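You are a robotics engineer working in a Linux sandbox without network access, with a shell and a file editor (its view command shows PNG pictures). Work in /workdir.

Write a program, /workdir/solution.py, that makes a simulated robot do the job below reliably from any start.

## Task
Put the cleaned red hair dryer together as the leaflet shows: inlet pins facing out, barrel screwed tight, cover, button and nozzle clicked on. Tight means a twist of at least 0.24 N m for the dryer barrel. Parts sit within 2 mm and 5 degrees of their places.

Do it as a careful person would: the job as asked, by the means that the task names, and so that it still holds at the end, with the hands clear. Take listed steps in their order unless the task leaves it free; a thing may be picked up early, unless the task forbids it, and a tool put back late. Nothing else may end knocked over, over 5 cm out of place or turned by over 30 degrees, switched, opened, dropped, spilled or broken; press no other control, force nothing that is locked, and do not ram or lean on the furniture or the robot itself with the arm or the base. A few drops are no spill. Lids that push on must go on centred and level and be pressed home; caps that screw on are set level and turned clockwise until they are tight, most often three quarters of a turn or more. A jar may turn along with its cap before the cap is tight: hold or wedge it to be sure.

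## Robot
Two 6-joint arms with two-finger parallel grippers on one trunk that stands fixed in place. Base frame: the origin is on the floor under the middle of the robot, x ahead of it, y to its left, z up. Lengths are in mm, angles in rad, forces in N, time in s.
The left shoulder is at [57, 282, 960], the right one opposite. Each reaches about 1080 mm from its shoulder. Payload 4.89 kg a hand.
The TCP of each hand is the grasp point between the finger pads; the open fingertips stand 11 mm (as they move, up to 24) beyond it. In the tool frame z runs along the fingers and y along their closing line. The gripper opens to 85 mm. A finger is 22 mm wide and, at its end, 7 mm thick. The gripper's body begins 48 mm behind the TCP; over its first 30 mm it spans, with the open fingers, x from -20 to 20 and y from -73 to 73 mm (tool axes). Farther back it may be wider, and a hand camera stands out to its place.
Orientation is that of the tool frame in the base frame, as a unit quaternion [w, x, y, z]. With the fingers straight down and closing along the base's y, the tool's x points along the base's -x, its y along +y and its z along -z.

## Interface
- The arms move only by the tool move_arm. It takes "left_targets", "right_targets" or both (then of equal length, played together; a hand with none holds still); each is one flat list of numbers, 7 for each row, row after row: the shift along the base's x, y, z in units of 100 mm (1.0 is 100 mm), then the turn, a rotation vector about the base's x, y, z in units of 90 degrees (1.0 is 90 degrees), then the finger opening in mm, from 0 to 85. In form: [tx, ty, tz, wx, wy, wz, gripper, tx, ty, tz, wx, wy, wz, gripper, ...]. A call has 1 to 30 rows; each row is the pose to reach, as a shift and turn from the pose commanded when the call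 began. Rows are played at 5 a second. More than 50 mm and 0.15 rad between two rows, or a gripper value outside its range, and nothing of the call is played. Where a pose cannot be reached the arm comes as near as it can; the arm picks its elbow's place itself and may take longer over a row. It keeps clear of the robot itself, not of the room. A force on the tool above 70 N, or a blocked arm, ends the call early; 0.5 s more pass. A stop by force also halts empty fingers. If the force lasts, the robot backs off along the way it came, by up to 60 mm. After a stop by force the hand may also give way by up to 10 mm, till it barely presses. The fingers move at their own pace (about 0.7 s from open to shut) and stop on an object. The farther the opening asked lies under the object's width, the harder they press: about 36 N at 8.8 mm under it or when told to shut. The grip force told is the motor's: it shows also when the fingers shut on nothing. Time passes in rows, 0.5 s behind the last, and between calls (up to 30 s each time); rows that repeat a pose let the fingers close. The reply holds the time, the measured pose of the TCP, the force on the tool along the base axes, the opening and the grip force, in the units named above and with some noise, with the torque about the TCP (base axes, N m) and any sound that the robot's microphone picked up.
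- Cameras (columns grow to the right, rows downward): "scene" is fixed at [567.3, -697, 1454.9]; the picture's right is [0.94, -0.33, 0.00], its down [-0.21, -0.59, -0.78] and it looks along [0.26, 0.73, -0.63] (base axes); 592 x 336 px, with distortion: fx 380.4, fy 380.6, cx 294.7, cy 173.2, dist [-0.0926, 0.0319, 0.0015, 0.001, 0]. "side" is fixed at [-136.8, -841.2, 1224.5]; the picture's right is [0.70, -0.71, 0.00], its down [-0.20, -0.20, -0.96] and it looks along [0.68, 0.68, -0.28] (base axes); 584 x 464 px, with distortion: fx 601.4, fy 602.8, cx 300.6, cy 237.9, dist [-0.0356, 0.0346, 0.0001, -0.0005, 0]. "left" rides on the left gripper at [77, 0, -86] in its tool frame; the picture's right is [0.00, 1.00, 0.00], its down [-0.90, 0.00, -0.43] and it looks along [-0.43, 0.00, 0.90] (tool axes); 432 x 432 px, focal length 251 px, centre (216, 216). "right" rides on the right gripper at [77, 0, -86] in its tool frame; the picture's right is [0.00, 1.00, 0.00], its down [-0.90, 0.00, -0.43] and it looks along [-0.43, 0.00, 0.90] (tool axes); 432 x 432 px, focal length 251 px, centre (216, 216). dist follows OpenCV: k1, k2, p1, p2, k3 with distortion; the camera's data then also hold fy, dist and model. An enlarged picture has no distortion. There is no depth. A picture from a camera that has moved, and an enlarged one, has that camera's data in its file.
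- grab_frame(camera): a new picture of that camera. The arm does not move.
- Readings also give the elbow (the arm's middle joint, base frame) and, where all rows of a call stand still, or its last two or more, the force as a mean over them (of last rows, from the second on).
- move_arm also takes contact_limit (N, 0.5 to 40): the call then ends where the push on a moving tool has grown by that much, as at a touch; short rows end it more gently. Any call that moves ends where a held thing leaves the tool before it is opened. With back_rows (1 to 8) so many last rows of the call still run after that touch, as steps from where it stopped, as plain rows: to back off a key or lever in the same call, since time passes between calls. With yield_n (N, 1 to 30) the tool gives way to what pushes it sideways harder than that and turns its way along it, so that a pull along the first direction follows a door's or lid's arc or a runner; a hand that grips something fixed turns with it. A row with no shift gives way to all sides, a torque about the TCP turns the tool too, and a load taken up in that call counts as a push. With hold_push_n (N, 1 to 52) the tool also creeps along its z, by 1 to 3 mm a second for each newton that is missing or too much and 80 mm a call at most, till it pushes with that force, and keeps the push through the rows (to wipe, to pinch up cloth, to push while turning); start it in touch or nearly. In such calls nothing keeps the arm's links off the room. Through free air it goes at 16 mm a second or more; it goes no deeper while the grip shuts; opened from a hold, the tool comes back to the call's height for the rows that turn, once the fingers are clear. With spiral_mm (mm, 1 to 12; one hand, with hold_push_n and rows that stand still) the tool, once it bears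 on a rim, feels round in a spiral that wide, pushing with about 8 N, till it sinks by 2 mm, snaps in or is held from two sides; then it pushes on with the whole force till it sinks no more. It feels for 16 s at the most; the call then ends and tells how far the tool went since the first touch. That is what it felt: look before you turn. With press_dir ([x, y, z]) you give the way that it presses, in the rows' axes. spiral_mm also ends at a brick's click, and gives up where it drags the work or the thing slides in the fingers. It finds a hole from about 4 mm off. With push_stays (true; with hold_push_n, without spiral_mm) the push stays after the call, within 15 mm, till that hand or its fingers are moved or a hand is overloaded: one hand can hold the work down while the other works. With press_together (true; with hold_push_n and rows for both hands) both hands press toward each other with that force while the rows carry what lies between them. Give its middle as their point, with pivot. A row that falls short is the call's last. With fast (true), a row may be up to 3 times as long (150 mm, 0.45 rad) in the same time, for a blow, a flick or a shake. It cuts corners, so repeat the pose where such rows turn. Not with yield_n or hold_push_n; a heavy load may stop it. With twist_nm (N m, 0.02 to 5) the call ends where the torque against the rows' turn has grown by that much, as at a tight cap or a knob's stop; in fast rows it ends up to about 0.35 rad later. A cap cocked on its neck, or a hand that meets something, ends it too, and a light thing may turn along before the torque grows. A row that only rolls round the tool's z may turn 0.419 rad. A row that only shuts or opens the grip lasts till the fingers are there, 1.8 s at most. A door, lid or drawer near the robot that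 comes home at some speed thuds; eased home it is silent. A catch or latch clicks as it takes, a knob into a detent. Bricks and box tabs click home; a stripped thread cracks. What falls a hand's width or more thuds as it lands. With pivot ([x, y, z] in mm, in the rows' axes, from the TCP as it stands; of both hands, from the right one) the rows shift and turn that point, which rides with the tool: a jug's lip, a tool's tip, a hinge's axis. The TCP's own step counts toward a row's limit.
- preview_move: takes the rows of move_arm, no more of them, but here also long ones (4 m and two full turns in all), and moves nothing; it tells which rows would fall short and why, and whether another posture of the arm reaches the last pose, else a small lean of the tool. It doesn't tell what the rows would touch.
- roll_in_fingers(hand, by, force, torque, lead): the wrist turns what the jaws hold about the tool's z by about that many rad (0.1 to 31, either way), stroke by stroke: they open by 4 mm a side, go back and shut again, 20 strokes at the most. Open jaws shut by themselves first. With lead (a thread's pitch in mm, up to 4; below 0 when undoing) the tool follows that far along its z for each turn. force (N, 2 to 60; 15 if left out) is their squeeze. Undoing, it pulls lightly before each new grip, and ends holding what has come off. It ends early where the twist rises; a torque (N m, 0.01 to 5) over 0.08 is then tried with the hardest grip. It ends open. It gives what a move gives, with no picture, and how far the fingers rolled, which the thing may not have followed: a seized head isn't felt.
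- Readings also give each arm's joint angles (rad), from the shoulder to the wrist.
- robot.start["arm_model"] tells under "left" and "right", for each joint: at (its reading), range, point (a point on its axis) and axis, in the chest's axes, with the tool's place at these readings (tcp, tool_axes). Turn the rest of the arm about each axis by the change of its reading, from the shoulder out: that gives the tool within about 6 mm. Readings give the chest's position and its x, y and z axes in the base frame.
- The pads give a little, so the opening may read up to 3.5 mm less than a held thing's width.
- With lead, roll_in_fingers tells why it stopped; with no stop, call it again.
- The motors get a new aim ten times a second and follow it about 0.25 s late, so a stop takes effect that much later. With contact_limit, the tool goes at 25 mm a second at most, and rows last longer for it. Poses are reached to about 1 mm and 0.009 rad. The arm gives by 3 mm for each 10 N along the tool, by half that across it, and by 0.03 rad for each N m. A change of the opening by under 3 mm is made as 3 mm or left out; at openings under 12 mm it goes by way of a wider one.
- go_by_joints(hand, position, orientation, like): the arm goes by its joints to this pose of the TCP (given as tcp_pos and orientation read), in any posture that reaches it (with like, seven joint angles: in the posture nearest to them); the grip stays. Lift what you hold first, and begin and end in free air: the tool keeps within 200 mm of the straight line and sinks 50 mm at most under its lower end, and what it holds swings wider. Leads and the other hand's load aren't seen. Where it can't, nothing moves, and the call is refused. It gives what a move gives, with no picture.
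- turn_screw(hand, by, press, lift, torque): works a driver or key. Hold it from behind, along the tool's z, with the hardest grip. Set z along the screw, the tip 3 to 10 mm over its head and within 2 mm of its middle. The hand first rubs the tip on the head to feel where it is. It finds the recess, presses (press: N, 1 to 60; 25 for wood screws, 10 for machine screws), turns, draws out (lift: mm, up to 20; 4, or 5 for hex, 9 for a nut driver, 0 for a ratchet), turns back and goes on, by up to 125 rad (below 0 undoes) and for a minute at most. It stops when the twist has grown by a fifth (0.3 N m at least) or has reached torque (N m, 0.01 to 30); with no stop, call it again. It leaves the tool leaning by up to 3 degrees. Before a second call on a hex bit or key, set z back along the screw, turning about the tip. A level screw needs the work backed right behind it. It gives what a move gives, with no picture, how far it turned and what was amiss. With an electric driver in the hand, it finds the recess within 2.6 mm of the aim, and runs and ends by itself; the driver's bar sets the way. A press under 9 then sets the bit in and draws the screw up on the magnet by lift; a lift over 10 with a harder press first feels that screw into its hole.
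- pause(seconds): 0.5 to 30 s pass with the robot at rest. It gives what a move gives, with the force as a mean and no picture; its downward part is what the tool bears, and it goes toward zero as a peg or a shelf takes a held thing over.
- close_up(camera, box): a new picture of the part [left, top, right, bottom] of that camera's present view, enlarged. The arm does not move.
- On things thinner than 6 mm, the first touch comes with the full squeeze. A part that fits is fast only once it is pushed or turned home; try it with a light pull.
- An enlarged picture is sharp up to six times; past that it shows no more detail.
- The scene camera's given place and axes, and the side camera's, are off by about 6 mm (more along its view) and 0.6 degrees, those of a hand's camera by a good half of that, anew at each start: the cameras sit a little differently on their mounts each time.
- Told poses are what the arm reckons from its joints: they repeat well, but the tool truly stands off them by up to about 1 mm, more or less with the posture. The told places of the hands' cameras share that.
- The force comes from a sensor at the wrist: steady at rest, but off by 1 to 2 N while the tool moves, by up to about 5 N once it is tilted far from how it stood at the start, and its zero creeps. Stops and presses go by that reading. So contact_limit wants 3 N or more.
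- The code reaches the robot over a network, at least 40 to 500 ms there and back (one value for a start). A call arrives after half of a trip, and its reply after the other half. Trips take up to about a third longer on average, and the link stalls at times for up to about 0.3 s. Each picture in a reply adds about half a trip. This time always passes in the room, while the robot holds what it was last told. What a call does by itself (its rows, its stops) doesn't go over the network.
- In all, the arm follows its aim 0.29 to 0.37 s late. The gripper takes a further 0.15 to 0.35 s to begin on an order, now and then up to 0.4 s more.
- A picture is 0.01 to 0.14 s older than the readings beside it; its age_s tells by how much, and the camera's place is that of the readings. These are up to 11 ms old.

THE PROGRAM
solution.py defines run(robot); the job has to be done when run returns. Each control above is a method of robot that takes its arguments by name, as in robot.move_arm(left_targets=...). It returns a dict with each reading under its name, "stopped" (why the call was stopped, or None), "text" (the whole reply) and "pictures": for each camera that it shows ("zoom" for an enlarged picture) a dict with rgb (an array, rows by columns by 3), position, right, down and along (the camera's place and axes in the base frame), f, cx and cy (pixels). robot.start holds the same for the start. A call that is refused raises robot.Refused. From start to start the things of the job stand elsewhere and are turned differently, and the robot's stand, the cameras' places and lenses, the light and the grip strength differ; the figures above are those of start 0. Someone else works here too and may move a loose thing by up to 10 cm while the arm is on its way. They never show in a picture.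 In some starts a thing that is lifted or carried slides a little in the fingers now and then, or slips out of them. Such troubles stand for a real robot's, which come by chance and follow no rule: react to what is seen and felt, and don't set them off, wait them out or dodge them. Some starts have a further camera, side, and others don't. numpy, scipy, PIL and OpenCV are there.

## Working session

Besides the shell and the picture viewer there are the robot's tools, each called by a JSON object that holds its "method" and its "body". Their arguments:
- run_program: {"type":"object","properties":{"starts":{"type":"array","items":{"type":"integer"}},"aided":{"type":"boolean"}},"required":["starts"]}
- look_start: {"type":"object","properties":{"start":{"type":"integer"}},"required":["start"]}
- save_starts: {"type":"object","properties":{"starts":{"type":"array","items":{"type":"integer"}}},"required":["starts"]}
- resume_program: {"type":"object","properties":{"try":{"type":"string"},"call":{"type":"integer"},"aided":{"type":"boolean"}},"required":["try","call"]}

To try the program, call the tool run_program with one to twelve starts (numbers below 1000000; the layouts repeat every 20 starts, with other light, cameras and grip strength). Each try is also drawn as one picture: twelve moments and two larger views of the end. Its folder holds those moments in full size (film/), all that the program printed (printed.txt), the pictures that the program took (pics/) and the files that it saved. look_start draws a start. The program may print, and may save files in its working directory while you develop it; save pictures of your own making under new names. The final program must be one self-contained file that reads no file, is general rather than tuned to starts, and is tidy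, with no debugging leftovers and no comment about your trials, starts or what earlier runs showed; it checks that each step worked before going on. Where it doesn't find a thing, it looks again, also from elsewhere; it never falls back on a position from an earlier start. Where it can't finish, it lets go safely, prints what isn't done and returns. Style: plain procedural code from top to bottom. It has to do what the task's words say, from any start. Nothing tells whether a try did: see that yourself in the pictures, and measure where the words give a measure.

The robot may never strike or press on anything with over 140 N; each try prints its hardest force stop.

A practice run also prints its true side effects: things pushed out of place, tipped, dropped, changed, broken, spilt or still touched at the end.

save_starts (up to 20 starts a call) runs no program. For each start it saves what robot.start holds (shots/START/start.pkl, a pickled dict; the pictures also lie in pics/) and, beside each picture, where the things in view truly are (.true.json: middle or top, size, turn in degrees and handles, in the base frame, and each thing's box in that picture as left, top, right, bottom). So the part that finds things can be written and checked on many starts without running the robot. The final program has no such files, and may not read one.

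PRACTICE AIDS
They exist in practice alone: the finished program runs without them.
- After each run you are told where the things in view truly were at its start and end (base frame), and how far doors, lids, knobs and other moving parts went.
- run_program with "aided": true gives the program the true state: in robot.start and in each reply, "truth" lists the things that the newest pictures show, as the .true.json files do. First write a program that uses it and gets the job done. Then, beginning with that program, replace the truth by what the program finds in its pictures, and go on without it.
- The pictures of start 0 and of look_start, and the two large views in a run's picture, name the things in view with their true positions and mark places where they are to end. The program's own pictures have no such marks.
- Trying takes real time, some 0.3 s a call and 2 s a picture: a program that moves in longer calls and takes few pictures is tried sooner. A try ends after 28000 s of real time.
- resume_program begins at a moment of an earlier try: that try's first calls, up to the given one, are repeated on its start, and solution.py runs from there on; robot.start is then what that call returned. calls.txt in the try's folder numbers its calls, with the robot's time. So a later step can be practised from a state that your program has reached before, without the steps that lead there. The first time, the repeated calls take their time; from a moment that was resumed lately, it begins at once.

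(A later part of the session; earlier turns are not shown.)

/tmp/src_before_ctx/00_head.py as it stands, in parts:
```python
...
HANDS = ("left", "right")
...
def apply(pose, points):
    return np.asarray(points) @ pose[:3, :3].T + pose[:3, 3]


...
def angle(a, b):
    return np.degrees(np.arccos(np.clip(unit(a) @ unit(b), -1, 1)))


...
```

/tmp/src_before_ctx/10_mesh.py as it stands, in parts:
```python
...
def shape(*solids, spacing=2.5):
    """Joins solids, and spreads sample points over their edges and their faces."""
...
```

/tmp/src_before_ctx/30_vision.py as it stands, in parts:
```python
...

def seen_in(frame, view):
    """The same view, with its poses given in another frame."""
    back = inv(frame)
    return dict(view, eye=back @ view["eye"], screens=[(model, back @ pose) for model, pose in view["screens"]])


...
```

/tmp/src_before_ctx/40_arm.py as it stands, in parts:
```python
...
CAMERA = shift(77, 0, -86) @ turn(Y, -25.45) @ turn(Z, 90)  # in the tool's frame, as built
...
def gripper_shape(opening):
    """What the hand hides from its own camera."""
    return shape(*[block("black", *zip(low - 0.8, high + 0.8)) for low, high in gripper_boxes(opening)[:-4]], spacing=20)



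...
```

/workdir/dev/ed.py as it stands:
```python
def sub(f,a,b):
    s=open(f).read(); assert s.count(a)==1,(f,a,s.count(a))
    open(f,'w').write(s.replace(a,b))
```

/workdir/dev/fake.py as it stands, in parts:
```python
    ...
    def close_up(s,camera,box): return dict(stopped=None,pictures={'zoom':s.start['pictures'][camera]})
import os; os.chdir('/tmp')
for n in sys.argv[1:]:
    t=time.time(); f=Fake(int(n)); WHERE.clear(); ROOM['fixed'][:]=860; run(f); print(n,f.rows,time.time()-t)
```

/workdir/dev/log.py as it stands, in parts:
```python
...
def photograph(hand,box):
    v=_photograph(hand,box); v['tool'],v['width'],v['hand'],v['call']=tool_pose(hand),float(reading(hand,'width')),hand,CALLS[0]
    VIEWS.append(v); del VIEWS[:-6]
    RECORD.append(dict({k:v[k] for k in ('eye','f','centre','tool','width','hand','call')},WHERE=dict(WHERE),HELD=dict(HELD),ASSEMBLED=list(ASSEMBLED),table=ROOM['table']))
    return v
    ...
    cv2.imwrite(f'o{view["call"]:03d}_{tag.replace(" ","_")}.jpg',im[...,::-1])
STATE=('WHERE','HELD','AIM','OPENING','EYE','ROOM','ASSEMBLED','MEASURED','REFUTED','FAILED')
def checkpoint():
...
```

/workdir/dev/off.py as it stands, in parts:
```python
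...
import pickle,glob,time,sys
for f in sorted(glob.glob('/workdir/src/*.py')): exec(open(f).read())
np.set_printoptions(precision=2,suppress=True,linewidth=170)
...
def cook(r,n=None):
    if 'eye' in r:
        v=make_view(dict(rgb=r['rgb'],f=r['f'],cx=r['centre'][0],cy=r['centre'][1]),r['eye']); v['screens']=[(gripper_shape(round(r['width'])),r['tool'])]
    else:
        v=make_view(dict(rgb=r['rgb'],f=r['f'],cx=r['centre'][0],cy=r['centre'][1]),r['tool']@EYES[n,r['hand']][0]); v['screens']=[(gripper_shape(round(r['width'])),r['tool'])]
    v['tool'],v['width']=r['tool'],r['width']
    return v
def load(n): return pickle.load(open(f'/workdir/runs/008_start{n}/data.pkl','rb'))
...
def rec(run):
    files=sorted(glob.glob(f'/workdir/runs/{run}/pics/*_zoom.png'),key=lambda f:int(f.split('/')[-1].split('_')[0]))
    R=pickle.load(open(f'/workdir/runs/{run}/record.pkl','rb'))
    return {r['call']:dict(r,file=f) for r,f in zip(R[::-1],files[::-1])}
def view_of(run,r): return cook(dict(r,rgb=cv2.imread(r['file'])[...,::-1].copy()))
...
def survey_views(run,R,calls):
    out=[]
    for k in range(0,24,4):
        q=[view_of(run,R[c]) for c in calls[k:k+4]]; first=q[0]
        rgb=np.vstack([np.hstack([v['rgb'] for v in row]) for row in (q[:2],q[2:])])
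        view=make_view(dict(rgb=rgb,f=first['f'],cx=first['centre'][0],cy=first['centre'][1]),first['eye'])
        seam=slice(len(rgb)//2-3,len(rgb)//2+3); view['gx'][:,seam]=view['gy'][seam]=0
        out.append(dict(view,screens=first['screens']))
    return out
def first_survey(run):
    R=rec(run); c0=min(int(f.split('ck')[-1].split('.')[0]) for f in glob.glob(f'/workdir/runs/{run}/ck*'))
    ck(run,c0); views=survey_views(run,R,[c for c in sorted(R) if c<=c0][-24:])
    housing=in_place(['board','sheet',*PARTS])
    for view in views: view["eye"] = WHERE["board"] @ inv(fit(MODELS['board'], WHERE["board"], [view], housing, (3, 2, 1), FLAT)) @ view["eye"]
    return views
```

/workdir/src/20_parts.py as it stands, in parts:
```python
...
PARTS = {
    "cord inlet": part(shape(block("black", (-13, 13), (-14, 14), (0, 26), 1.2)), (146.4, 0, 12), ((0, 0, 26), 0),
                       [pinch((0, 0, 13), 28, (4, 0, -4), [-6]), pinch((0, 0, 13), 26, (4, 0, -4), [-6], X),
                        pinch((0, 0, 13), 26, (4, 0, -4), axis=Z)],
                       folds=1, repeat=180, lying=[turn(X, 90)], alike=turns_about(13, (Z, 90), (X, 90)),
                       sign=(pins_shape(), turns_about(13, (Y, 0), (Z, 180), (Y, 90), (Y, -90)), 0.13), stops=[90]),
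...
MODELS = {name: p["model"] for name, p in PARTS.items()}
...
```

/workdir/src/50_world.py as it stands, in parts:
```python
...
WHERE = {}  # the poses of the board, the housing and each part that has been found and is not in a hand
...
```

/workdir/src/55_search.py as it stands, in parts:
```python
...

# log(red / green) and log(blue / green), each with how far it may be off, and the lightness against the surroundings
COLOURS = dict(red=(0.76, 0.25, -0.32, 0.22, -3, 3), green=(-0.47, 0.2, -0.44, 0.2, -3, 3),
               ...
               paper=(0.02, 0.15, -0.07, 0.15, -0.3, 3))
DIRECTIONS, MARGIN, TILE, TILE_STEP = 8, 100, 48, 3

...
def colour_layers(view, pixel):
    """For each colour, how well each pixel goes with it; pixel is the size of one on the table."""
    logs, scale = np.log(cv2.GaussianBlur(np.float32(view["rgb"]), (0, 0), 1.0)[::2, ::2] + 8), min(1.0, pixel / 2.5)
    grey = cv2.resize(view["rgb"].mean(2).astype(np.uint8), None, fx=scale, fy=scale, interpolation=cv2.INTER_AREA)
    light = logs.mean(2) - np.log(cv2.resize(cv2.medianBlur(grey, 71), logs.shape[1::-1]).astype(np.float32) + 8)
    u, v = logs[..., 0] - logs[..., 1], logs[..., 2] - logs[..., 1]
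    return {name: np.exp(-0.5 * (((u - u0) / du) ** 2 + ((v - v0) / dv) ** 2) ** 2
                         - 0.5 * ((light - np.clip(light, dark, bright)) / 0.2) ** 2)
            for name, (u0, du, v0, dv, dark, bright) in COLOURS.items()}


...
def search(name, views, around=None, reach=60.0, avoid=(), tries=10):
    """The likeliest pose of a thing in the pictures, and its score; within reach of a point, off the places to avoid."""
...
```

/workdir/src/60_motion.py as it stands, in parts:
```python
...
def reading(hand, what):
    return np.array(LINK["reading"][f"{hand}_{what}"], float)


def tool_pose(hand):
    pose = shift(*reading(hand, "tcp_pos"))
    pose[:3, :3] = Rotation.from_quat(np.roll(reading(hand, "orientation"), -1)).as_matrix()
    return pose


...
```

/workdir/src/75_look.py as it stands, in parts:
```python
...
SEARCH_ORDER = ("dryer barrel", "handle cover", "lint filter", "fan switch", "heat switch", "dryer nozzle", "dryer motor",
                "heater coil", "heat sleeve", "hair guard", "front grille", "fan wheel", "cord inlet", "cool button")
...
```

```bash
cd /workdir && cat > /tmp/col2.py <<'EOF'
import pickle,numpy as np
np.set_printoptions(precision=2,suppress=True,linewidth=170)
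out=pickle.load(open('/tmp/col.pkl','rb'))
keys=sorted({k[0] for r in out.values() for k in r if not isinstance(k[0],str)})
for key in keys:
    M=[];A=[];raw=[]
    for run,r in out.items():
        for h in (0,1):
            if (key,h) in r and len(r[key,h])>20:
                a=r[key,h][:,:3].copy(); raw.append(np.median(a,0)); a[:,:2]-=np.median(r['all',h],0)[:2]; M.append(np.median(a,0)); A.append(a)
    if not M: continue
    M=np.array(M);A=np.concatenate(A);raw=np.array(raw)
    print(f'{key[0][:13]:13} {key[1]:6} n{len(M):2} rawsd {raw.std(0)[:2]} sd {M.std(0)[:2]} u{np.percentile(A[:,0],[10,50,90])} v{np.percentile(A[:,1],[10,50,90])} l{np.percentile(A[:,2],[5,25,50,75,95])}')
EOF
python3 /tmp/col2.py; cat src/60_motion.py
```

```text
cool button   white  n23 rawsd [0.04 0.04] sd [0.01 0.02] u[-0.06 -0.05  0.03] v[-0.02  0.14  0.16] l[-0.46 -0.23  0.28  0.43  0.56]
cord inlet    black  n26 rawsd [0.05 0.08] sd [0.04 0.08] u[-0.06 -0.03  0.08] v[-0.15  0.1   0.18] l[-1.38 -1.14 -0.93 -0.74 -0.43]
dryer barrel  red    n48 rawsd [0.05 0.06] sd [0.04 0.04] u[0.4  0.71 0.89] v[-0.23 -0.18 -0.07] l[-1.29 -0.69 -0.5  -0.33 -0.11]
dryer motor   black  n30 rawsd [0.05 0.05] sd [0.01 0.02] u[-0.06 -0.02  0.06] v[-0.07  0.11  0.17] l[-1.79 -1.2  -1.04 -0.92 -0.64]
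dryer motor   grey   n27 rawsd [0.04 0.05] sd [0.01 0.02] u[-0.06  0.03  0.06] v[-0.1  -0.02  0.17] l[-1.28 -0.97 -0.78 -0.5  -0.33]
dryer nozzle  black  n33 rawsd [0.06 0.07] sd [0.03 0.05] u[-0.05 -0.01  0.06] v[-0.06  0.06  0.16] l[-2.05 -1.29 -1.12 -1.   -0.7 ]
fan switch    blue   n40 rawsd [0.09 0.07] sd [0.08 0.07] u[-0.63 -0.41 -0.19] v[0.29 0.48 0.59] l[-0.99 -0.79 -0.55 -0.27 -0.05]
fan wheel     white  n24 rawsd [0.04 0.04] sd [0. 0.] u[-0.03 -0.02 -0.  ] v[0.06 0.09 0.1 ] l[-0.35 -0.02  0.15  0.27  0.4 ]
front grille  grey   n46 rawsd [0.04 0.05] sd [0.03 0.05] u[-0.04 -0.01  0.07] v[-0.09  0.08  0.12] l[-1.04 -0.66 -0.46 -0.34 -0.17]
hair guard    grey   n27 rawsd [0.04 0.04] sd [0.01 0.03] u[-0.04 -0.01  0.05] v[-0.05  0.08  0.13] l[-0.75 -0.46 -0.33 -0.2   0.03]
handle cover  red    n41 rawsd [0.09 0.06] sd [0.09 0.05] u[0.39 0.73 0.8 ] v[-0.16 -0.1   0.01] l[-0.74 -0.42 -0.35 -0.21  0.03]
heat sleeve   tan    n46 rawsd [0.05 0.04] sd [0.01 0.01] u[0.06 0.1  0.14] v[-0.2  -0.13 -0.07] l[-1.36 -0.72 -0.48 -0.31 -0.02]
heat switch   yellow n39 rawsd [0.05 0.14] sd [0.02 0.12] u[0.13 0.17 0.22] v[-1.16 -0.83 -0.48] l[-0.93 -0.71 -0.34 -0.11  0.09]
heater coil   grey   n46 rawsd [0.04 0.04] sd [0.01 0.01] u[0.04 0.06 0.08] v[-0.11 -0.06 -0.01] l[-0.56 -0.28 -0.16 -0.06  0.07]
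heater coil   tan    n46 rawsd [0.05 0.05] sd [0.02 0.01] u[0.05 0.1  0.17] v[-0.17 -0.09 -0.03] l[-1.34 -0.99 -0.74 -0.47 -0.04]
housing       black  n48 rawsd [0.06 0.04] sd [0.04 0.02] u[-0.04  0.12  0.64] v[-0.08  0.13  0.21] l[-1.83 -1.56 -1.13 -0.74 -0.44]
housing       grey   n48 rawsd [0.04 0.04] sd [0.01 0.01] u[-0.01  0.03  0.24] v[0.02 0.11 0.16] l[-1.89 -1.09 -0.86 -0.65 -0.39]
housing       red    n48 rawsd [0.05 0.04] sd [0.02 0.01] u[0.15 0.67 0.92] v[-0.27 -0.1   0.2 ] l[-1.64 -1.12 -0.72 -0.44 -0.12]
lint filter   green  n30 rawsd [0.04 0.04] sd [0. 0.] u[-0.55 -0.54 -0.45] v[-0.27 -0.26 -0.24] l[-0.5  -0.38 -0.35 -0.3  -0.19]
lint filter   white  n22 rawsd [0.04 0.04] sd [0.   0.01] u[-0.22 -0.03 -0.01] v[-0.08  0.09  0.11] l[-0.98 -0.52  0.27  0.38  0.45]

# ---------------------------------------------------------------- moving and looking

LINK = dict(robot=None, reading={}, heard=[])
AIM = {}  # the pose that each hand was last told to take
OPENING = {}  # the opening that each hand was last told to have


class Trouble(Exception):
    """A step did not go as planned; the caller looks again and tries anew."""


def act(control, **arguments):
    robot = LINK["robot"]
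    try:
        reply = getattr(robot, control)(**arguments)
    except robot.Refused as refusal:
        raise Trouble(f"{control} was refused: {refusal}") from refusal
    LINK["reading"].update(reply)
    LINK["heard"].append(str(reply.get("heard")))
    return reply


def reading(hand, what):
    return np.array(LINK["reading"][f"{hand}_{what}"], float)


def tool_pose(hand):
    pose = shift(*reading(hand, "tcp_pos"))
    pose[:3, :3] = Rotation.from_quat(np.roll(reading(hand, "orientation"), -1)).as_matrix()
    return pose


def play(hand, poses, opening=None, **options):
    """Plays up to 30 poses as one call, and keeps track of where the hand is aimed."""
    start = AIM[hand]
    opening = OPENING[hand] = OPENING[hand] if opening is None else float(np.clip(opening, 0, 85))
    rows = [[*(pose[:3, 3] - start[:3, 3]) / 100, *rotvec_between(start, pose) / (np.pi / 2), opening] for pose in poses]
    reply = act("move_arm", **{f"{hand}_targets": [float(v) for row in rows for v in row]}, **options)
    now = tool_pose(hand)
    strayed = (np.linalg.norm(now[:3, 3] - poses[-1][:3, 3]) > 2.5
               or np.linalg.norm(rotvec_between(now, poses[-1])) > 0.02)
    if reply["stopped"] or "hold_push_n" in options:
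        AIM[hand] = now
    elif np.linalg.norm(reading(hand, "ft_force")) > 7:  # the arm gives way, but keeps its aim
        AIM[hand] = poses[-1]
    else:
        AIM[hand] = now if strayed else between(poses[-1], now, 0.25)
    return reply


def follow(hand, poses, opening=None, **options):
    """Plays any number of poses through free air."""
    for k in range(0, len(poses), 28):
        reply = play(hand, poses[k:k + 28], opening, **options)
        if reply["stopped"]:
            raise Trouble(f"the {hand} arm was stopped: {reply['stopped']}")
    if np.linalg.norm(tool_pose(hand)[:3, 3] - poses[-1][:3, 3]) > 8:
        raise Trouble(f"the {hand} arm fell short of its goal")


def line(start, end, step):
    count = int(np.clip(np.linalg.norm(end[:3, 3] - start[:3, 3]) / step + 1, 1, 28))
    count = max(count, int(np.linalg.norm(rotvec_between(start, end)) / 0.1) + 1)
    return [between(start, end, k / count) for k in range(1, count + 1)]


def set_fingers(hand, opening):
    return play(hand, [AIM[hand]] * 3, opening)


def parked(hand):
    return placed(turn(Y, -15) @ DOWN, (500, 300 * side(hand), 1080))


def travel(hand, goal, opening=None):
    """Takes the hand and what it holds to the goal, clear of everything; the fingers take the opening on the way."""
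    other = HANDS[1 - HANDS.index(hand)]
    if np.linalg.norm(AIM[other][:3, 3] - parked(other)[:3, 3]) > 30 and not np.allclose(goal, parked(hand)):
        travel(other, parked(other))
    width, maps = float(reading(hand, "width")), relief()
    openings = width, width if opening is None else opening
    way = find_way(hand, AIM[hand], goal, openings, maps, HELD.get(hand))
    if way is None:
        raise Trouble(f"the {hand} arm has no clear way")
    rise, across, descent = way
    if rise and openings[1] > width + 3:
        follow(hand, rise)
    else:
        across = rise + across
    if not descent or clearance(hand, goal, max(openings), over_loose_parts(maps), HELD.get(hand), 10):
        follow(hand, across + descent, opening)
    else:
        follow(hand, across + across[-1:] * (3 - len(across)), opening)
        follow(hand, descent, contact_limit=10)


def photograph(hand, box):
    """An enlarged picture of a box of the hand camera's view, with the fingers noted as hiding part of it."""
    picture = act("close_up", camera=hand, box=[int(v) for v in box])["pictures"]["zoom"]
    view = make_view(picture, tool_pose(hand) @ EYE[hand])
    view["screens"] = [(gripper_shape(round(float(reading(hand, "width")))), tool_pose(hand))]
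    return view


def calibrate(hand):
    """Measures how the hand's camera sits, from how it sees the open fingers."""
    pads, EYE[hand] = open_pads_shape(), CAMERA
    boxes = ((80, 170, 352, 432), (60, 245, 195, 380), (237, 245, 372, 380))
    views = [dict(photograph(hand, box), eye=CAMERA, screens=[]) for box in boxes]
    rough = [fit(pads, shift(*offset), views[:1], widths=(4, 3, 2, 1.2, 0.6), stiff=(0.02,) * 3 + (30,) * 3)
             for offset in ((0, 0, 0), (4, 0, 0), (-4, 0, 0), (0, 4, 0), (0, -4, 0))]
    pose = max(rough, key=lambda p: agreement(pads, p, views[:1]))
    pose = fit(pads, pose, views, widths=(0.8, 0.5, 0.3, 0.25, 0.2))
    if agreement(pads, pose, views, width=0.25) < 0.45:
        raise Trouble(f"the {hand} camera does not make out the fingers")
    EYE[hand] = inv(pose) @ CAMERA


def picture_of(hand, points, border=10.0):
    """A picture that just takes in the points and a border round them."""
    q = apply(inv(tool_pose(hand) @ EYE[hand]), points)
    depth = np.maximum(q[:, 2:], 20)
    uv = 216 + 251 * q[:, :2] / depth
    size = int(np.clip(np.ptp(uv, axis=0).max() + 2 * border * 251 / depth.mean(), 72, 432))
    corner = np.clip((uv.min(0) + uv.max(0) - size) / 2, 0, 432 - size).astype(int)
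    return photograph(hand, [*corner, *(corner + size)])


def in_sight(eye, points, heights):
    """The share of the points that nothing in the height map hides from the eye."""
    rays = points[:, None] + np.arange(8, 200, 3.0)[:, None] * unit(eye - points)[:, None]
    return np.mean(np.all(rays[..., 2] > heights[cells(rays)], axis=1))


def viewpoint(hand, points, seen_from=(), without=(), facing=None, slant=40.0):
    """A tool pose whose camera sees the points well, from another side than the rays seen_from, and its ray; or None."""
    maps, clear = over_loose_parts(relief()), relief(without)[0]
    middle = (points.min(0) + points.max(0)) / 2
    spread = np.linalg.norm(points - middle, axis=1).max()
    probes = points[::max(1, len(points) // 24)]
    options = []
    for yaw, pitch, row, distance in product(range(-150, 180, 20), (10, -5, -20, -35), (120, 195), range(200, 401, 40)):
        tool = turn(Z, yaw) @ turn(Y, pitch) @ DOWN
        ray = unit((tool @ CAMERA)[:3, :3] @ (0, (row - 216) / 251, 1))
        tool = placed(tool, middle - distance * ray - apply(tool, CAMERA[:3, 3]))
        if spread / distance > (0.42 if row < 150 else 0.27) or not posture(hand, tool):
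            continue
        apart = min([angle(ray, d) for d in seen_from] + [50])
        cost = (distance / 120 + abs(angle(ray, -Z) - slant) / 25 + (50 - apart) / 10
                + np.linalg.norm(rotvec_between(AIM[hand], tool)) * 0.25
                + (0 if facing is None else angle(-ray, facing) / 12))
        options.append((cost, tool, ray))
    best = None
    for cost, tool, ray in sorted(options, key=lambda o: o[0]):
        if best and cost > best[0]:
            break
        if clearance(hand, tool, 85, maps, height=17) >= 20:
            cost += 6 * (1 - in_sight(apply(tool, CAMERA[:3, 3]), probes, clear))
            if best is None or cost < best[0]:
                best = cost, tool, ray
    return best and best[1:]


def overview(hand, tool):
    """A sharp picture of all that the camera sees in front of the fingers from this pose, joined from four."""
    travel(hand, tool, 85)
    parts = [[photograph(hand, (left, top, left + 144, top + 144)) for left in (72, 216)] for top in (0, 144)]
    first, rgb = parts[0][0], np.vstack([np.hstack([view["rgb"] for view in row]) for row in parts])
    view = make_view(dict(rgb=rgb, f=first["f"], cx=first["centre"][0], cy=first["centre"][1]), first["eye"])
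    seam = slice(len(rgb) // 2 - 3, len(rgb) // 2 + 3)  # each quarter has an exposure of its own
    view["gx"][:, seam] = view["gy"][seam] = 0
    return dict(view, screens=first["screens"])


def over_table(y):
    return placed(turn(Y, -8) @ DOWN, (725, y, ROOM["table"] + 395))
```

```bash
cd /workdir && cat > /tmp/col3.py <<'EOF'
exec(open('/workdir/dev/off.py').read())
for run in ('027_start279','027_start276','025_start257','024_start233'):
    views=first_survey(run); s=''
    for v in views:
        L=np.log(cv2.GaussianBlur(np.float32(v['rgb']),(0,0),1.0)[::4,::4]+8); s+=str(np.median((L-L[...,1:2]).reshape(-1,3),0)[::2])
    print(run,s)
    R=rec(run)
    for hand in HANDS:
        s=''
        for c in [c for c in sorted(R) if R[c]['hand']==hand and c>45][:40:4]:
            v=view_of(run,R[c]); L=np.log(cv2.GaussianBlur(np.float32(v['rgb']),(0,0),1.0)[::4,::4]+8); s+=str(np.median((L-L[...,1:2]).reshape(-1,3),0)[::2])
        print('  ',hand,s)
EOF
python3 /tmp/col3.py; cat src/90_main.py; cat src/80_handle.py
```

```text
027_start279 [-0.02 -0.11][-0.03 -0.1 ][-0.03 -0.09][ 0.02 -0.14][ 0.01 -0.13][ 0.01 -0.12]
   left [-0.03 -0.1 ][-0.06  0.03][ 0.02 -0.08][-0.02 -0.11][ 0.03 -0.22][-0.03 -0.23][ 0.05 -0.24][ 0.05 -0.19][-0.03 -0.09][-0.03 -0.09]
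   right [ 0.02 -0.14][ 0.02 -0.14][ 0.   -0.12][ 0.01 -0.12][ 0.   -0.09][ 0.07 -0.21][ 0.03 -0.15][ 0.03 -0.15][ 0.1 -0.2][ 0.01 -0.13]
027_start276 [-0.01 -0.09][-0.02 -0.08][-0.02 -0.08][-0.01 -0.1 ][-0.01 -0.1 ][-0.01 -0.09]
   left [-0.02 -0.06][-0.02 -0.06][-0.03 -0.06][ 0.08 -0.24][ 0.07 -0.21][ 0.06 -0.1 ][ 0.01 -0.21][-0.02 -0.06][-0.02 -0.06][-0.03 -0.06]
   right [-0.01 -0.11][-0.01 -0.11][-0.01 -0.11][-0.01 -0.11][-0.01 -0.11][ 0.05 -0.21][ 0.06 -0.22][-0.01 -0.11][ 0.01 -0.12][ 0.06 -0.23]
025_start257 [ 0.04 -0.16][ 0.03 -0.16][ 0.03 -0.15][ 0.02 -0.16][ 0.02 -0.15][ 0.02 -0.15]
   left [ 0.03 -0.14][ 0.03 -0.13][ 0.03 -0.14][ 0.03 -0.14][ 0.03 -0.14][ 0.03 -0.14][ 0.03 -0.14][ 0.03 -0.14][ 0.03 -0.14][ 0.03 -0.14]
   right [ 0.02 -0.16][ 0.03 -0.17][ 0.09 -0.27][ 0.12 -0.3 ][ 0.11 -0.15][ 0.11 -0.32][ 0.1  -0.26][ 0.12 -0.21][ 0.01 -0.13][ 0.01 -0.14]
024_start233 [ 0.12 -0.27][ 0.11 -0.26][ 0.11 -0.26][ 0.05 -0.21][ 0.04 -0.21][ 0.04 -0.21]
   left [ 0.11 -0.24][ 0.1  -0.24][ 0.1  -0.24][ 0.12 -0.43][ 0.18 -0.35][ 0.18 -0.39][ 0.12 -0.28][ 0.19 -0.4 ][ 0.18 -0.32][ 0.18 -0.3 ]
   right [ 0.05 -0.22][ 0.05 -0.23][ 0.04 -0.23][ 0.04 -0.21][ 0.04 -0.2 ][ 0.04 -0.19][ 0.04 -0.19][ 0.04 -0.21][ 0.04 -0.22][ 0.04 -0.21]


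# ---------------------------------------------------------------- the job

def get_bearings(attempt):
    """Calibrates the hands' cameras, and finds the housing, the parts and what stands round them."""
    for name in loose_parts():
        forget(name)
    for hand in HANDS:
        travel(hand, shift(-40 * (attempt % 3)) @ over_table(250 * side(hand)), 85)
        calibrate(hand)
    find_housing()
    ROOM["table"] = WHERE["housing"][2, 3] - BOARD_THICKNESS
    views = survey(attempt)
    map_room(views)
    find_parts(views)
    MEASURED.add("housing")


def look_round(name, attempt, troubled):
    """Surveys the table anew after a trouble, and from place after place while a part is missing."""
    if "housing" not in MEASURED:
        get_bearings(attempt)
    elif troubled:
        find_parts(survey(attempt))
    if any(other not in WHERE for other in PARTS):
        find_parts(survey(attempt + 1))
    if name not in WHERE or len(REFUTED[name]) > 1:  # it may have been taken for another part
        for other in set(loose_parts()) - MEASURED:
            forget(other)
        find_parts(survey(attempt + 2), name)


def neighbours_of(name, gap):
    points = skin_of(name)[::20, :2]
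    return [other for other in loose_parts() if other != name
            and np.linalg.norm(points[:, None] - skin_of(other)[::20, :2], axis=2).min() < gap]


def advance(name):
    """Makes the next move toward fitting the part."""
    if name not in WHERE:
        raise Trouble(f"the {name} is not to be seen")
    for other in neighbours_of(name, 30):
        if other not in MEASURED:
            inspect(other)
    views, way_known = inspect(name)
    if way_known and in_seat(name):
        if finish(reach_over(name), name):
            return
        if PARTS[name]["joint"] == "click":  # a pull at it could lift the whole dryer
            raise Trouble(f"the {name} does not click home")
    plan = plan_next(name, way_known)
    if plan and plan["name"] != name:
        views, _ = inspect(plan["name"])
        plan = plan_standing(plan["name"])
    if plan is None:
        raise Trouble(f"the fingers have no way to take the {name}")
    take(plan, views)
    if plan["rest"] is None:
        fit_in(plan["hand"])
    else:
        stand_down(plan["hand"], plan["rest"])


def assemble(name):
    """Works on the part till it is in, looking round anew after each trouble; gives whether it is in."""
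    troubled = False
    for attempt in range(12):
        try:
            for hand in HANDS if troubled else ():
                empty_hand(hand)
            look_round(name, attempt, troubled)
            troubled = False
            advance(name)
        except Trouble as trouble:
            print(trouble)
            troubled = True
        if name in ASSEMBLED:
            return True
    return False


def run(robot):
    LINK.update(robot=robot, reading=dict(robot.start))
    for hand in HANDS:
        AIM[hand], OPENING[hand] = tool_pose(hand), 85.0
        play(hand, line(AIM[hand], parked(hand), 25))
    for name in PARTS:
        if not assemble(name):
            break
    for hand in HANDS:
        try:
            empty_hand(hand)
            travel(hand, parked(hand), 85)
        except Trouble as trouble:
            print(trouble)
    left_over = [name for name in PARTS if name not in ASSEMBLED]
    print("Not done: " + ", ".join(left_over) if left_over else "The hair dryer is put together.")


# ---------------------------------------------------------------- handling parts

SQUEEZE = 9.0  # how far under a part's width the fingers are told to close
TIGHT, PITCH = 0.35, 4.0  # the twist for the barrel in N m, and its thread's lead


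def gripping(hand):
    return reading(hand, "width") > OPENING[hand] + 3


def check_grip(hand):
    if hand in HELD and not gripping(hand):
        raise Trouble(f"the {HELD[hand][0]} has slipped out of the fingers")


def feel_way(hand, goal, step=3.0, limit=4.0):
    """Goes toward the goal till the hand meets something; gives how far short of the goal it stopped."""
    way = unit(goal[:3, 3] - AIM[hand][:3, 3])
    play(hand, line(AIM[hand], goal, step), contact_limit=limit)
    check_grip(hand)
    return float((goal[:3, 3] - tool_pose(hand)[:3, 3]) @ way)


def move_straight(hand, goal, step=8.0):
    follow(hand, line(AIM[hand], goal, step))


def withdraw(hand, distance=45.0):
    """Draws the hand back along its fingers."""
    play(hand, line(AIM[hand], tool_pose(hand) @ shift(z=-distance), 8))


def take(plan, views):
    """Goes over the part, looks once more, grips it and lifts it."""
    name, hand, grasp = plan["name"], plan["hand"], plan["grasp"]
    model, others = MODELS[name], screens_of(name, WHERE[name])
    FAILED.append(WHERE[name] @ plan["approach"])
    travel(hand, WHERE[name] @ plan["approach"] @ shift(z=-40), plan["opening"])
    view = picture_of(hand, skin_of(name))
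    pose = fit(model, WHERE[name], views + [view] * 3, others, (1.2, 0.7, 0.4), (0.02,) * 3 + (100, 100, 0.5))
    if agreement(model, pose, [view], others, 0.7) < 0.2:
        raise Trouble(f"the {name} is no longer under the fingers")
    WHERE[name] = pose
    move_straight(hand, pose @ plan["approach"] @ shift(z=-36))
    if feel_way(hand, pose @ plan["approach"], 4) > 3:
        raise Trouble(f"the fingers met something on their way to the {name}")
    set_fingers(hand, grasp["width"] - SQUEEZE)
    if abs(reading(hand, "width") - grasp["width"] + 0.5) > 3.5:
        set_fingers(hand, plan["opening"])
        raise Trouble(f"the fingers did not close on the {name}")
    held = inv(tool_pose(hand)) @ pose @ plan["approach"] @ inv(grasp["pose"])
    HELD[hand] = name, shift(y=(inv(grasp["pose"]) - held)[1, 3]) @ held
    forget(name)
    FAILED.pop()
    LINK["heard"].clear()
    move_straight(hand, raised(hand, AIM[hand], AIM[hand][2, 3] + 22), 6)


def measure_held(hand):
    """Measures how the part sits in the fingers, where it may have swung or slid."""
    check_grip(hand)
    name, pose = HELD[hand]
    model, tool = MODELS[name], tool_pose(hand)
    view = seen_in(tool, picture_of(hand, skin_of(name, tool @ pose), 12))
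    best, sure = pose, 0.25
    for k, (slide, swing) in enumerate([(0, 0), *product((0, 3, 8), (0, 8, -8, 16, -16, 26, -26))]):
        start = shift(z=slide) @ about((tip_length(OPENING[hand]) - 8) * Z, turn(Y, swing)) @ pose
        found = fit(model, start, [view], widths=(3, 2) * (k > 0) + (1.1, 0.6, 0.4, 0.3), stiff=(0.3, 0.3, 0.3, 3, 1.5, 1))
        score = agreement(model, found, [view]) * (0.93 if k else 1)
        sure, best = max((sure, best), (score, found), key=lambda option: option[0])
        if sure > 0.62:
            break
    HELD[hand] = name, best


def measure_base(hand):
    """Measures, past the held part, just where the part that is to take it stands."""
    name, held = HELD[hand]
    base = PARTS[name]["base"]
    others = screens_of(base, WHERE[base]) + [(MODELS[name], tool_pose(hand) @ held)]
    view = picture_of(hand, skin_of(base))
    pose = levelled(fit(MODELS[base], WHERE[base], [view], others, (1.5, 0.8, 0.4), (0.5, 0.5, 30, 1e6, 1e6, 1)))
    if agreement(MODELS[base], pose, [view], others) < 0.2:
        return False
    if base == "housing":
        move_assembly(pose @ inv(WHERE[base]))
    else:
        WHERE[base] = pose
    return True


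def let_go(hand, extra=10.0):
    name, pose = HELD.pop(hand)
    WHERE[name] = tool_pose(hand) @ pose
    set_fingers(hand, float(reading(hand, "width")) + extra)


def stand_down(hand, rest):
    """Sets what the hand holds down on a free spot, turned as rest says."""
    measure_held(hand)
    (name, held), width = HELD[hand], float(reading(hand, "width"))
    pose = choose_spot(hand, name, held, width, rest, free_spots(hand, []), relief(), -0.7)
    if pose is None:
        raise Trouble(f"there is no free spot for the {name}")
    travel(hand, shift(z=14) @ pose @ inv(held))
    measure_held(hand)
    if feel_way(hand, shift(z=-3) @ pose @ inv(HELD[hand][1]), 2) > 10:
        raise Trouble(f"something is in the way of the {name}")
    let_go(hand, 14)
    withdraw(hand)


def press(hand, force, rows=10, **options):
    play(hand, [AIM[hand]] * rows, hold_push_n=force, press_dir=[0, 0, -1], **options)


def lower_in(hand, seat):
    """Lowers the held part into its seat by feel; gives whether it got as deep as the fingers can take it."""
    name = HELD[hand][0]
    joint, snug, drop = (PARTS[name][key] for key in ("joint", "snug", "drop"))
    guided = snug + 1.5 if joint == "screw" else guided_height(name)

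    def height():
        return (tool_pose(hand) @ HELD[hand][1])[2, 3] - seat[2, 3]

    def lowered_to(level):
        return shift(z=level - height()) @ tool_pose(hand)

    feel_way(hand, shift(z=drop - 3) @ seat @ inv(HELD[hand][1]))
    if height() > snug + 1.5:
        measure_held(hand)
    if height() > snug + 1.5:
        feel_way(hand, lowered_to(drop - 3), 3, 12)
    if height() > guided:
        press(hand, 15, 3, spiral_mm=2.5)
        check_grip(hand)
    if height() > guided:
        return False
    if joint == "push" and height() > drop + 1:
        feel_way(hand, lowered_to(drop), 2, 30)
    if joint == "click":
        feel_way(hand, lowered_to(-13), 2, 40)
    play(hand, [shift(z=0.3) @ tool_pose(hand)] * 2)
    return True


def touch_top(hand, name, force=0.0):
    """Touches the top of a part in its seat, first pressing on it with the force; gives how far it stands too high."""
    point, opening = PARTS[name]["top"]
    down = about(AIM[hand][:3, 3], align(AIM[hand][:3, 2], -Z)) @ AIM[hand]
    home = placed(down, apply(seat_poses(name)[0], point) + tip_length(opening) * Z)
    over = shift(z=max(0.0, skin_of(name)[:, 2].max() - apply(seat_poses(name)[0], point)[2]) + 6) @ home
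    move_straight(hand, shift(z=max(0.0, over[2, 3] - tool_pose(hand)[2, 3])) @ tool_pose(hand))
    follow(hand, line(AIM[hand], over, 8) + [over] * 3, opening)
    if feel_way(hand, shift(z=-5) @ home, 2) > 1 and force:
        press(hand, force)
        move_straight(hand, shift(z=4) @ tool_pose(hand), 4)
        feel_way(hand, shift(z=-5) @ home, 2)
    excess = tool_pose(hand)[2, 3] - home[2, 3]
    WHERE[name] = placed(levelled(WHERE[name]), seat_poses(name)[0][:3, 3] + excess * Z)
    if 0 < opening < 15:  # so that the fingers don't take along what stands between them
        set_fingers(hand, 18)
    move_straight(hand, over)
    return excess


def turn_barrel(hand, name, sense):
    """Turns the barrel stroke by stroke, on (1) or off (-1); gives whether the twist has risen to tight."""
    place = PARTS[name]["pinches"][0]
    down = about(AIM[hand][:3, 3], align(AIM[hand][:3, 2], -Z)) @ AIM[hand]
    tool = placed(down, (*seat_poses(name)[0][:2, 3], WHERE[name][2, 3] + place["anchor"][2] + 12))
    set_fingers(hand, place["width"] + 12)
    move_straight(hand, tool)
    for _ in range(3):
        reply = act("roll_in_fingers", hand=hand, by=8 * sense, force=30, torque=TIGHT + (sense < 0), lead=PITCH * sense)
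        if reply["stopped"]:
            break
    AIM[hand] = tool_pose(hand)
    set_fingers(hand, place["width"] + 12)
    move_straight(hand, tool)
    return "torque asked" in str(reply["stopped"])


def has_clicked():
    return any("snap" in sound or "click" in sound for sound in LINK["heard"])


def make_fast(hand, name):
    """Finishes the joint of a part that was just let go in its seat; gives whether it now sits right."""
    joint = PARTS[name]["joint"]
    if joint == "screw":
        if turn_barrel(hand, name, 1) and abs(touch_top(hand, name)) < 1.8:
            return True
        turn_barrel(hand, name, -1)
        return False
    for force in dict(loose=(0, 15), push=(25, 45), click=(0, 45, 52))[joint]:
        excess = touch_top(hand, name, force)
        if not -3 < excess < guided_height(name) + 1:
            return False
        if excess < 1.4 and (joint != "click" or has_clicked()):
            return True
    return excess < (3 if joint == "click" and has_clicked() else 1.8)


def pins_face_out(name):
    pose = WHERE[name]
    view = close_view(name, [], sign_normal(name, pose))
    pose = fit(MODELS[name], pose, [view], screens_of(name, pose), (1.2, 0.7, 0.4), (0.5, 0.5, 30, 1e6, 1e6, 3))
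    contrast = sign_strength(name, pose, [view]) or 0.0
    return contrast > PARTS[name]["sign"][2] and angle(sign_normal(name, pose), WHERE["housing"][:3, 0]) < 10


def finish(hand, name):
    """Makes fast a part that stands in its seat under the hand, and checks it; gives whether it is in."""
    if not make_fast(hand, name) or (name == "cord inlet" and not pins_face_out(name)):
        return False
    WHERE[name] = placed(WHERE[name], seat_poses(name)[0][:3, 3])
    ASSEMBLED.append(name)
    return True


def reach_over(name):
    """Brings an empty hand over a part that stands in its seat; gives that hand."""
    grasp = next(g for g in grasps(name) if g["fitting"])
    for hand in HANDS:
        choice = choose_seat(hand, name, inv(grasp["pose"]), grasp["width"], 30, relief([name, *ASSEMBLED]))
        if choice:
            height = max(30, rise_over_seat(name)) + 15
            travel(hand, shift(z=height) @ seat_poses(name)[choice[1]] @ grasp["pose"], grasp["width"] + 10)
            return hand
    raise Trouble(f"no hand gets over the {name}")


def hover_pose(hand, over, aside):
    """A pose near the given one from which the camera sees the seat past the held part, with a clear way back."""
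    maps, width = relief(), float(reading(hand, "width"))
    for back, up in product((aside, 15, 0), (0, 15, 30)):
        above = shift(z=up) @ over
        way = line(above, above @ shift(x=-back), 10)
        if all(clearance(hand, pose, width, maps, HELD[hand], 6) >= 4 for pose in way):
            return way[-1]
    raise Trouble(f"the {hand} hand has no room over the seat of the {HELD[hand][0]}")


def fit_in(hand):
    """Carries the held part over its seat, measures both, lowers it in, makes it fast and checks it."""
    name, width = HELD[hand][0], float(reading(hand, "width"))
    rise = rise_over_seat(name)
    choice = choose_seat(hand, name, HELD[hand][1], width, rise, relief(ASSEMBLED))
    if choice is None:
        raise Trouble(f"the {hand} arm does not get the {name} to its seat")

    def goal(height):
        return shift(z=height) @ seat_poses(name)[choice[1]] @ inv(HELD[hand][1])

    for attempt in range(3):
        travel(hand, hover_pose(hand, goal(rise + 20), 40 - 10 * attempt))
        measure_held(hand)
        if angle(goal(0)[:3, 2], -Z) > 14 or not posture(hand, goal(rise + 4)):
            raise Trouble(f"the {name} has swung in the fingers")
        if not measure_base(hand):
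            if attempt < 2:
                continue
            MEASURED.discard("housing")
            raise Trouble(f"the seat of the {name} is not where it was")
        over = goal(max(rise + 12, AIM[hand][2, 3] - goal(0)[2, 3]))
        follow(hand, line(AIM[hand], over, 15) + line(over, goal(rise + 4), 6))
        if lower_in(hand, seat_poses(name)[choice[1]]):
            break
        move_straight(hand, shift(z=goal(rise + 15)[2, 3] - AIM[hand][2, 3]) @ AIM[hand])
    else:
        raise Trouble(f"the {name} does not go into its seat")
    let_go(hand, 8)
    if not finish(hand, name):
        raise Trouble(f"the {name} does not sit right")


def empty_hand(hand):
    """Sets down whatever the hand still holds, as gently as it can be done, and lifts the hand into free air."""
    if hand in HELD and gripping(hand):
        play(hand, line(AIM[hand], raised(hand, AIM[hand], AIM[hand][2, 3] + 30), 8))
        as_held = align((tool_pose(hand) @ HELD[hand][1])[2, :3], Z)
        for rest in (np.eye(4), as_held):
            try:
                return stand_down(hand, rest)
            except Trouble as trouble:
                print(trouble)
        if gripping(hand):
            play(hand, line(AIM[hand], placed(AIM[hand], (*AIM[hand][:2, 3], ROOM["table"])), 10), contact_limit=5)
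            let_go(hand)
    if hand in HELD:  # it has fallen; over the housing, it is first looked for in its seat
        name, held = HELD.pop(hand)
        if over_housing(middle_of(name, tool_pose(hand) @ held)):
            WHERE[name] = nearest_seat(name, tool_pose(hand) @ held)
    if AIM[hand][2, 3] < ROOM["table"] + 200:
        withdraw(hand, 35)
        play(hand, line(AIM[hand], raised(hand, AIM[hand], ROOM["table"] + 200), 15))
```

```bash
cd /workdir && cp -r src /tmp/src_027 && cat src/40_arm.py | head -30 && ls shots | tr '\n' ' ' && ls shots/200/pics && python3 -c "
import json
d=json.load(open('shots/200/pics/000_scene.true.json')); print(type(d), (list(d)[:5] if isinstance(d,dict) else d[:2]))
print(json.dumps(d)[:900])"; ls runs/027_start279 | grep -v '^o\|^ck' ; cat dev/ed.py
```

```text
# ---------------------------------------------------------------- the arms

DOWN = turn(Y, 180)  # fingers straight down, closing along the base's y
CAMERA = shift(77, 0, -86) @ turn(Y, -25.45) @ turn(Z, 90)  # in the tool's frame, as built
EYE = {hand: CAMERA for hand in HANDS}  # the same, as measured
UPPER_ARM, FOREARM, WRIST_OFFSET, WRIST_LINK, HAND_LENGTH = 425.0, 392.0, 134.0, 100.0, 242.0
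MAX_SPAN, MAX_ROLL = 809.0, 163.0


def side(hand):
    return 1.0 if hand == "left" else -1.0


def shoulder(hand):
    return np.array([60.0, 420.0 * side(hand), 960.0])


def posture(hand, tool):
    """Inverse kinematics: the roll joint's angle and the places of elbow and wrist, or None if out of reach."""
    wrist = tool[:3, 3] - HAND_LENGTH * tool[:3, 2] - shoulder(hand)
    distance = np.hypot(wrist[0], wrist[1])
    if distance < 300:
        return None
    swing = np.arctan2(wrist[1], wrist[0]) + side(hand) * np.arcsin(WRIST_OFFSET / distance)
    out, across = np.array([np.cos(swing), np.sin(swing), 0]), np.array([-np.sin(swing), np.cos(swing), 0])
    link = unit(np.cross(tool[:3, 2], across))
    bend = wrist - WRIST_LINK * link
    u, z = bend @ out, bend[2]
    span = np.hypot(u, z)
0 1 10 11 12 13 14 15 151 16 17 18 19 2 200 201 202 203 204 205 206 207 208 209 210 211 212 213 214 215 216 217 218 219 3 4 5 6 7 8 9 000_left.json
000_left.png
000_left.true.json
000_right.json
000_right.png
000_right.true.json
000_scene.json
000_scene.png
000_scene.true.json
000_side.json
000_side.png
000_side.true.json
<class 'dict'> ['time_s', 'things']
{"time_s": 0.0, "things": [{"name": "lint filter", "centre": [691.0, 144.0, 747.0], "size": [61.0, 61.0, 15.0], "yaw": 92.0, "tilt": 0, "foot_top_z": [740.0, 755.0], "box": [220, 179, 241, 195]}, {"name": "hair guard", "centre": [809.0, 409.0, 757.0], "size": [61.0, 61.0, 11.0], "yaw": 178.0, "tilt": 0, "foot_top_z": [752.0, 763.0], "box": [227, 122, 245, 132]}, {"name": "fan wheel", "centre": [981.0, 462.0, 757.0], "size": [57.0, 57.0, 20.0], "yaw": -42.0, "tilt": 15, "foot_top_z": [737.0, 777.0], "box": [267, 103, 282, 113]}, {"name": "dryer motor", "centre": [905.0, 330.0, 770.0], "size": [67.0, 67.0, 37.0], "yaw": -90.0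, "tilt": 0, "foot_top_z": [752.0, 789.0], "box": [261, 120, 281, 137]}, {"name": "heater coil", "centre": [883.0, 234.0, 785.0], "size": [38.0, 38.0, 66.0], "yaw": -38.0, "tilt": 0, "foot_top_z": [752.0, 818.0], "box": [271, 129, 283, 153]}, {"name": "heat sleeve", "c
calls.txt
film
film.png
log.txt
pics
printed.txt
record.pkl
solution.py
def sub(f,a,b):
    s=open(f).read(); assert s.count(a)==1,(f,a,s.count(a))
    open(f,'w').write(s.replace(a,b))
```

```bash
cd /workdir && python3 - <<'EOF'
exec(open('dev/ed.py').read())
sub('src/40_arm.py','''EYE = {hand: CAMERA for hand in HANDS}  # the same, as measured
''','''EYE = {hand: CAMERA for hand in HANDS}  # the same, as measured
TINT = {hand: np.zeros(3) for hand in HANDS}  # the hue that each hand's camera gives the table
''')
sub('src/30_vision.py','''def seen_in(frame, view):''','''def hues_and_lightness(rgb):
    """For every second pixel, the logarithms of red, green and blue over green, and of its brightness."""
    logs = np.log(cv2.GaussianBlur(np.float32(rgb), (0, 0), 1.0)[::2, ::2] + 8)
    return logs - logs[..., 1:2], logs.mean(2)


def seen_in(frame, view):''')
sub('src/60_motion.py','''    view["screens"] = [(gripper_shape(round(float(reading(hand, "width")))), tool_pose(hand))]
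    return view
''','''    return dict(view, tint=TINT[hand], screens=[(gripper_shape(round(float(reading(hand, "width")))), tool_pose(hand))])
''')
sub('src/60_motion.py','''    return dict(view, screens=first["screens"])
''','''    TINT[hand] = np.median(hues_and_lightness(rgb)[0], (0, 1))
    return dict(view, tint=TINT[hand], screens=first["screens"])
''')
s=open('src/55_search.py').read()
a=s.index('# log(red / green)'); b=s.index('DIRECTIONS, MARGIN')
s=s[:a]+'''# log(red / green) and log(blue / green) less the table's, each with its spread; and lightness against the surroundings
COLOURS = dict(red=(0.71, 0.25, -0.14, 0.2, -3, 3), green=(-0.52, 0.18, -0.26, 0.17, -3, 3),
               blue=(-0.4, 0.22, 0.46, 0.24, -3, 3), yellow=(0.17, 0.15, -0.85, 0.35, -3, 3),
               black=(0, 0.13, 0.06, 0.21, -3, -0.6), grey=(0.01, 0.11, 0.03, 0.17, -0.9, -0.1),
               tan=(0.1, 0.09, -0.12, 0.11, -1.1, -0.2), white=(-0.02, 0.08, 0.1, 0.1, 0, 3),
               paper=(-0.03, 0.15, 0.1, 0.15, -0.3, 3))
'''+s[b:]
open('src/55_search.py','w').write(s)
sub('src/55_search.py','''    logs, scale = np.log(cv2.GaussianBlur(np.float32(view["rgb"]), (0, 0), 1.0)[::2, ::2] + 8), min(1.0, pixel / 2.5)
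''','''    (hues, light), scale = hues_and_lightness(view["rgb"]), min(1.0, pixel / 2.5)
''')
sub('src/55_search.py','''    light = logs.mean(2) - np.log(cv2.resize(cv2.medianBlur(grey, 71), logs.shape[1::-1]).astype(np.float32) + 8)
    u, v = logs[..., 0] - logs[..., 1], logs[..., 2] - logs[..., 1]
''','''    light = light - np.log(cv2.resize(cv2.medianBlur(grey, 71), light.shape[::-1]).astype(np.float32) + 8)
    u, _, v = np.float32(hues - view["tint"]).transpose(2, 0, 1)
''')
sub('dev/log.py',"STATE=('WHERE',","STATE=('TINT','WHERE',")
sub('dev/log.py',"('eye','f','centre','tool','width','hand','call')","('eye','f','centre','tool','width','hand','call','tint')")
sub('dev/off.py',"    v['tool'],v['width']=r['tool'],r['width']\n","    v['tool'],v['width']=r['tool'],r['width']; v['tint']=r.get('tint',TINT[r['hand']] if 'TINT' in globals() else 0)\n")
sub('dev/off.py',"        out.append(dict(view,screens=first['screens']))","        if 'TINT' in globals(): view['tint']=TINT[R[calls[k]]['hand']]=np.median(hues_and_lightness(rgb)[0],(0,1))\n        out.append(dict(view,screens=first['screens']))")
sub('dev/off.py',"for f in sorted(glob.glob('/workdir/src/*.py'))","import os\nfor f in sorted(glob.glob(os.environ.get('SRC','/workdir/src')+'/*.py'))")
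EOF
cat > dev/st2.py <<'EOF'
# first-survey search test against the truth: python3 dev/st2.py k n  (every n-th run from k)
exec(open('/workdir/dev/off.py').read())
import json
def truth(n):
    T={}
    for f in glob.glob(f'/workdir/shots/{200+n%20}/pics/*.true.json')+glob.glob(f'/workdir/shots/{n%20}/pics/*.true.json'):
        for t in json.load(open(f))['things']: T[t['name']]=t
    return T
def mid(name,p): c=MODELS[name]['corners']; return apply(p,(c.min(0)+c.max(0))/2)
if __name__=='__main__':
  runs=[r for r in sorted(os.listdir('/workdir/runs')) if r[:3] in os.environ.get('RUNS','024 025 027').split()]
  for run in runs[int(sys.argv[1])::int(sys.argv[2])]:
    t0=time.time(); V=first_survey(run); T=truth(int(run.split('start')[1])); s=run[-3:]
    for name in PARTS: WHERE.pop(name,None)
    for name in SEARCH_ORDER:
        p,sc=search(name,V)
        if p is None: s+=f' {name.split()[1][:3]} NONE'; continue
        if sc>.22: WHERE[name]=p
        s+=f' {sc*100:.0f}'
        if name in T:
            e,a=np.linalg.norm(mid(name,p)-T[name]['centre']),angle(p[:3,2],Z)-T[name]['tilt']
            s+=f'({name.split()[1][:4]} e{e:.0f} a{a:.0f})' if e>6 or abs(a)>12 else ''
    print(s,f'{time.time()-t0:.0f}s',flush=True)
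EOF
export OMP_NUM_THREADS=1 OPENBLAS_NUM_THREADS=1
(SRC=/tmp/src_027 python3 dev/st2.py 0 1 > /tmp/st_old.txt 2>&1 &) ; timeout 570 python3 dev/st2.py 0 1 > /tmp/st_new.txt 2>&1; cat /tmp/st_old.txt; echo; cat /tmp/st_new.txt
```

```text
151 56 63 68 68 55 71 50 54 71 57 60 42 70(inle e1 a-85) 64 45s
221 52 72 73 60 59 60 60 52 72 63 54 55 71 63 37s
222 52 74 62 69 68 76 58 52 68 54 62 62 78 67 38s
223 52 36 51 54 62 45 50 47 62 52 60 44(whee e7 a2) 56 41 38s
226 55 69 67 48 60 70 56 50 72 50 64 55 68 60 40s
227 54 75 60 60 60 72 49 50 73 55 65 37(whee e9 a178) 69 46(butt e2 a-85) 43s
233 48 67 62 54 65 68 54 44 62 52 57 41 73 63 38s
239 54 74 74 41 56 63 59 53 46 59 58 55 65 48 38s
244 49 61 72 55 60 67 63 53 65 66 54 52 74 47(butt e2 a-84) 33s
248 51 68 75 52 47(swit e9 a86) 69 51 44 68 53 59 39(whee e7 a2) 68 63 37s
249 49 53 52 54 57 76 42 39 65 44 62 50(whee e11 a1) 78 67 39s
252 50 64 62 54 53 64 48 44 50 40 58 49 65 62 41s
254 59 62 69 56 56 67 59 55 66 64 60 64 71 62 38s
256 49 29(cove e7 a179) 63 50 56 72 56 48 68 60 59 56 69 57 37s

151 59 64 68 67 55 73 57 54 72 60 60 44 71(inle e1 a-85) 64 43s
221 52 71 73 63 60 61 58 54 74 61 55 56 73 61 36s
222 52 74 62 68 67 75 57 50 69 50 61 63 78 66 31s
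223 52 43 51 54 63 52 51 45 65 51(guar e6 a11) 63 45(whee e7 a2) 63 53 33s
226 54 69 67 47 59 70 55 47 72 49 63 55 67 59 32s
227 54 75 59 60 60 71 49 48 74 54 64 37(whee e9 a178) 69 45 40s
233 50 65 66 53 66 68 57 50 70 50 58 56 69 61 40s
239 54 76 73 49 59 72 58 55 57 59 61 58 74 64 38s
244 51 55 72 54 59 67 62 57 70 56 54 56 72 45(butt e2 a-84) 37s
248 51 68 75 52 62 68 50 46 71 52 59 40(whee e7 a2) 61(inle e1 a87) 63 38s
249 50 54 53 55 57 76 42 41 68 45 62 54(whee e11 a1) 76 66 38s
252 51 64 63 56 55 66 52 49 63 43 59 53 66 64 38s
254 59 61 68 57 56 67 56 55 68 61 59 65 70 59 38s
256 51 29(cove e7 a179) 63 51 57 74 56 49 71 57 60 60 64 59 37s
257 52 68 73 63 61 65 60 54 75 60 60 58 70 62 38s
```

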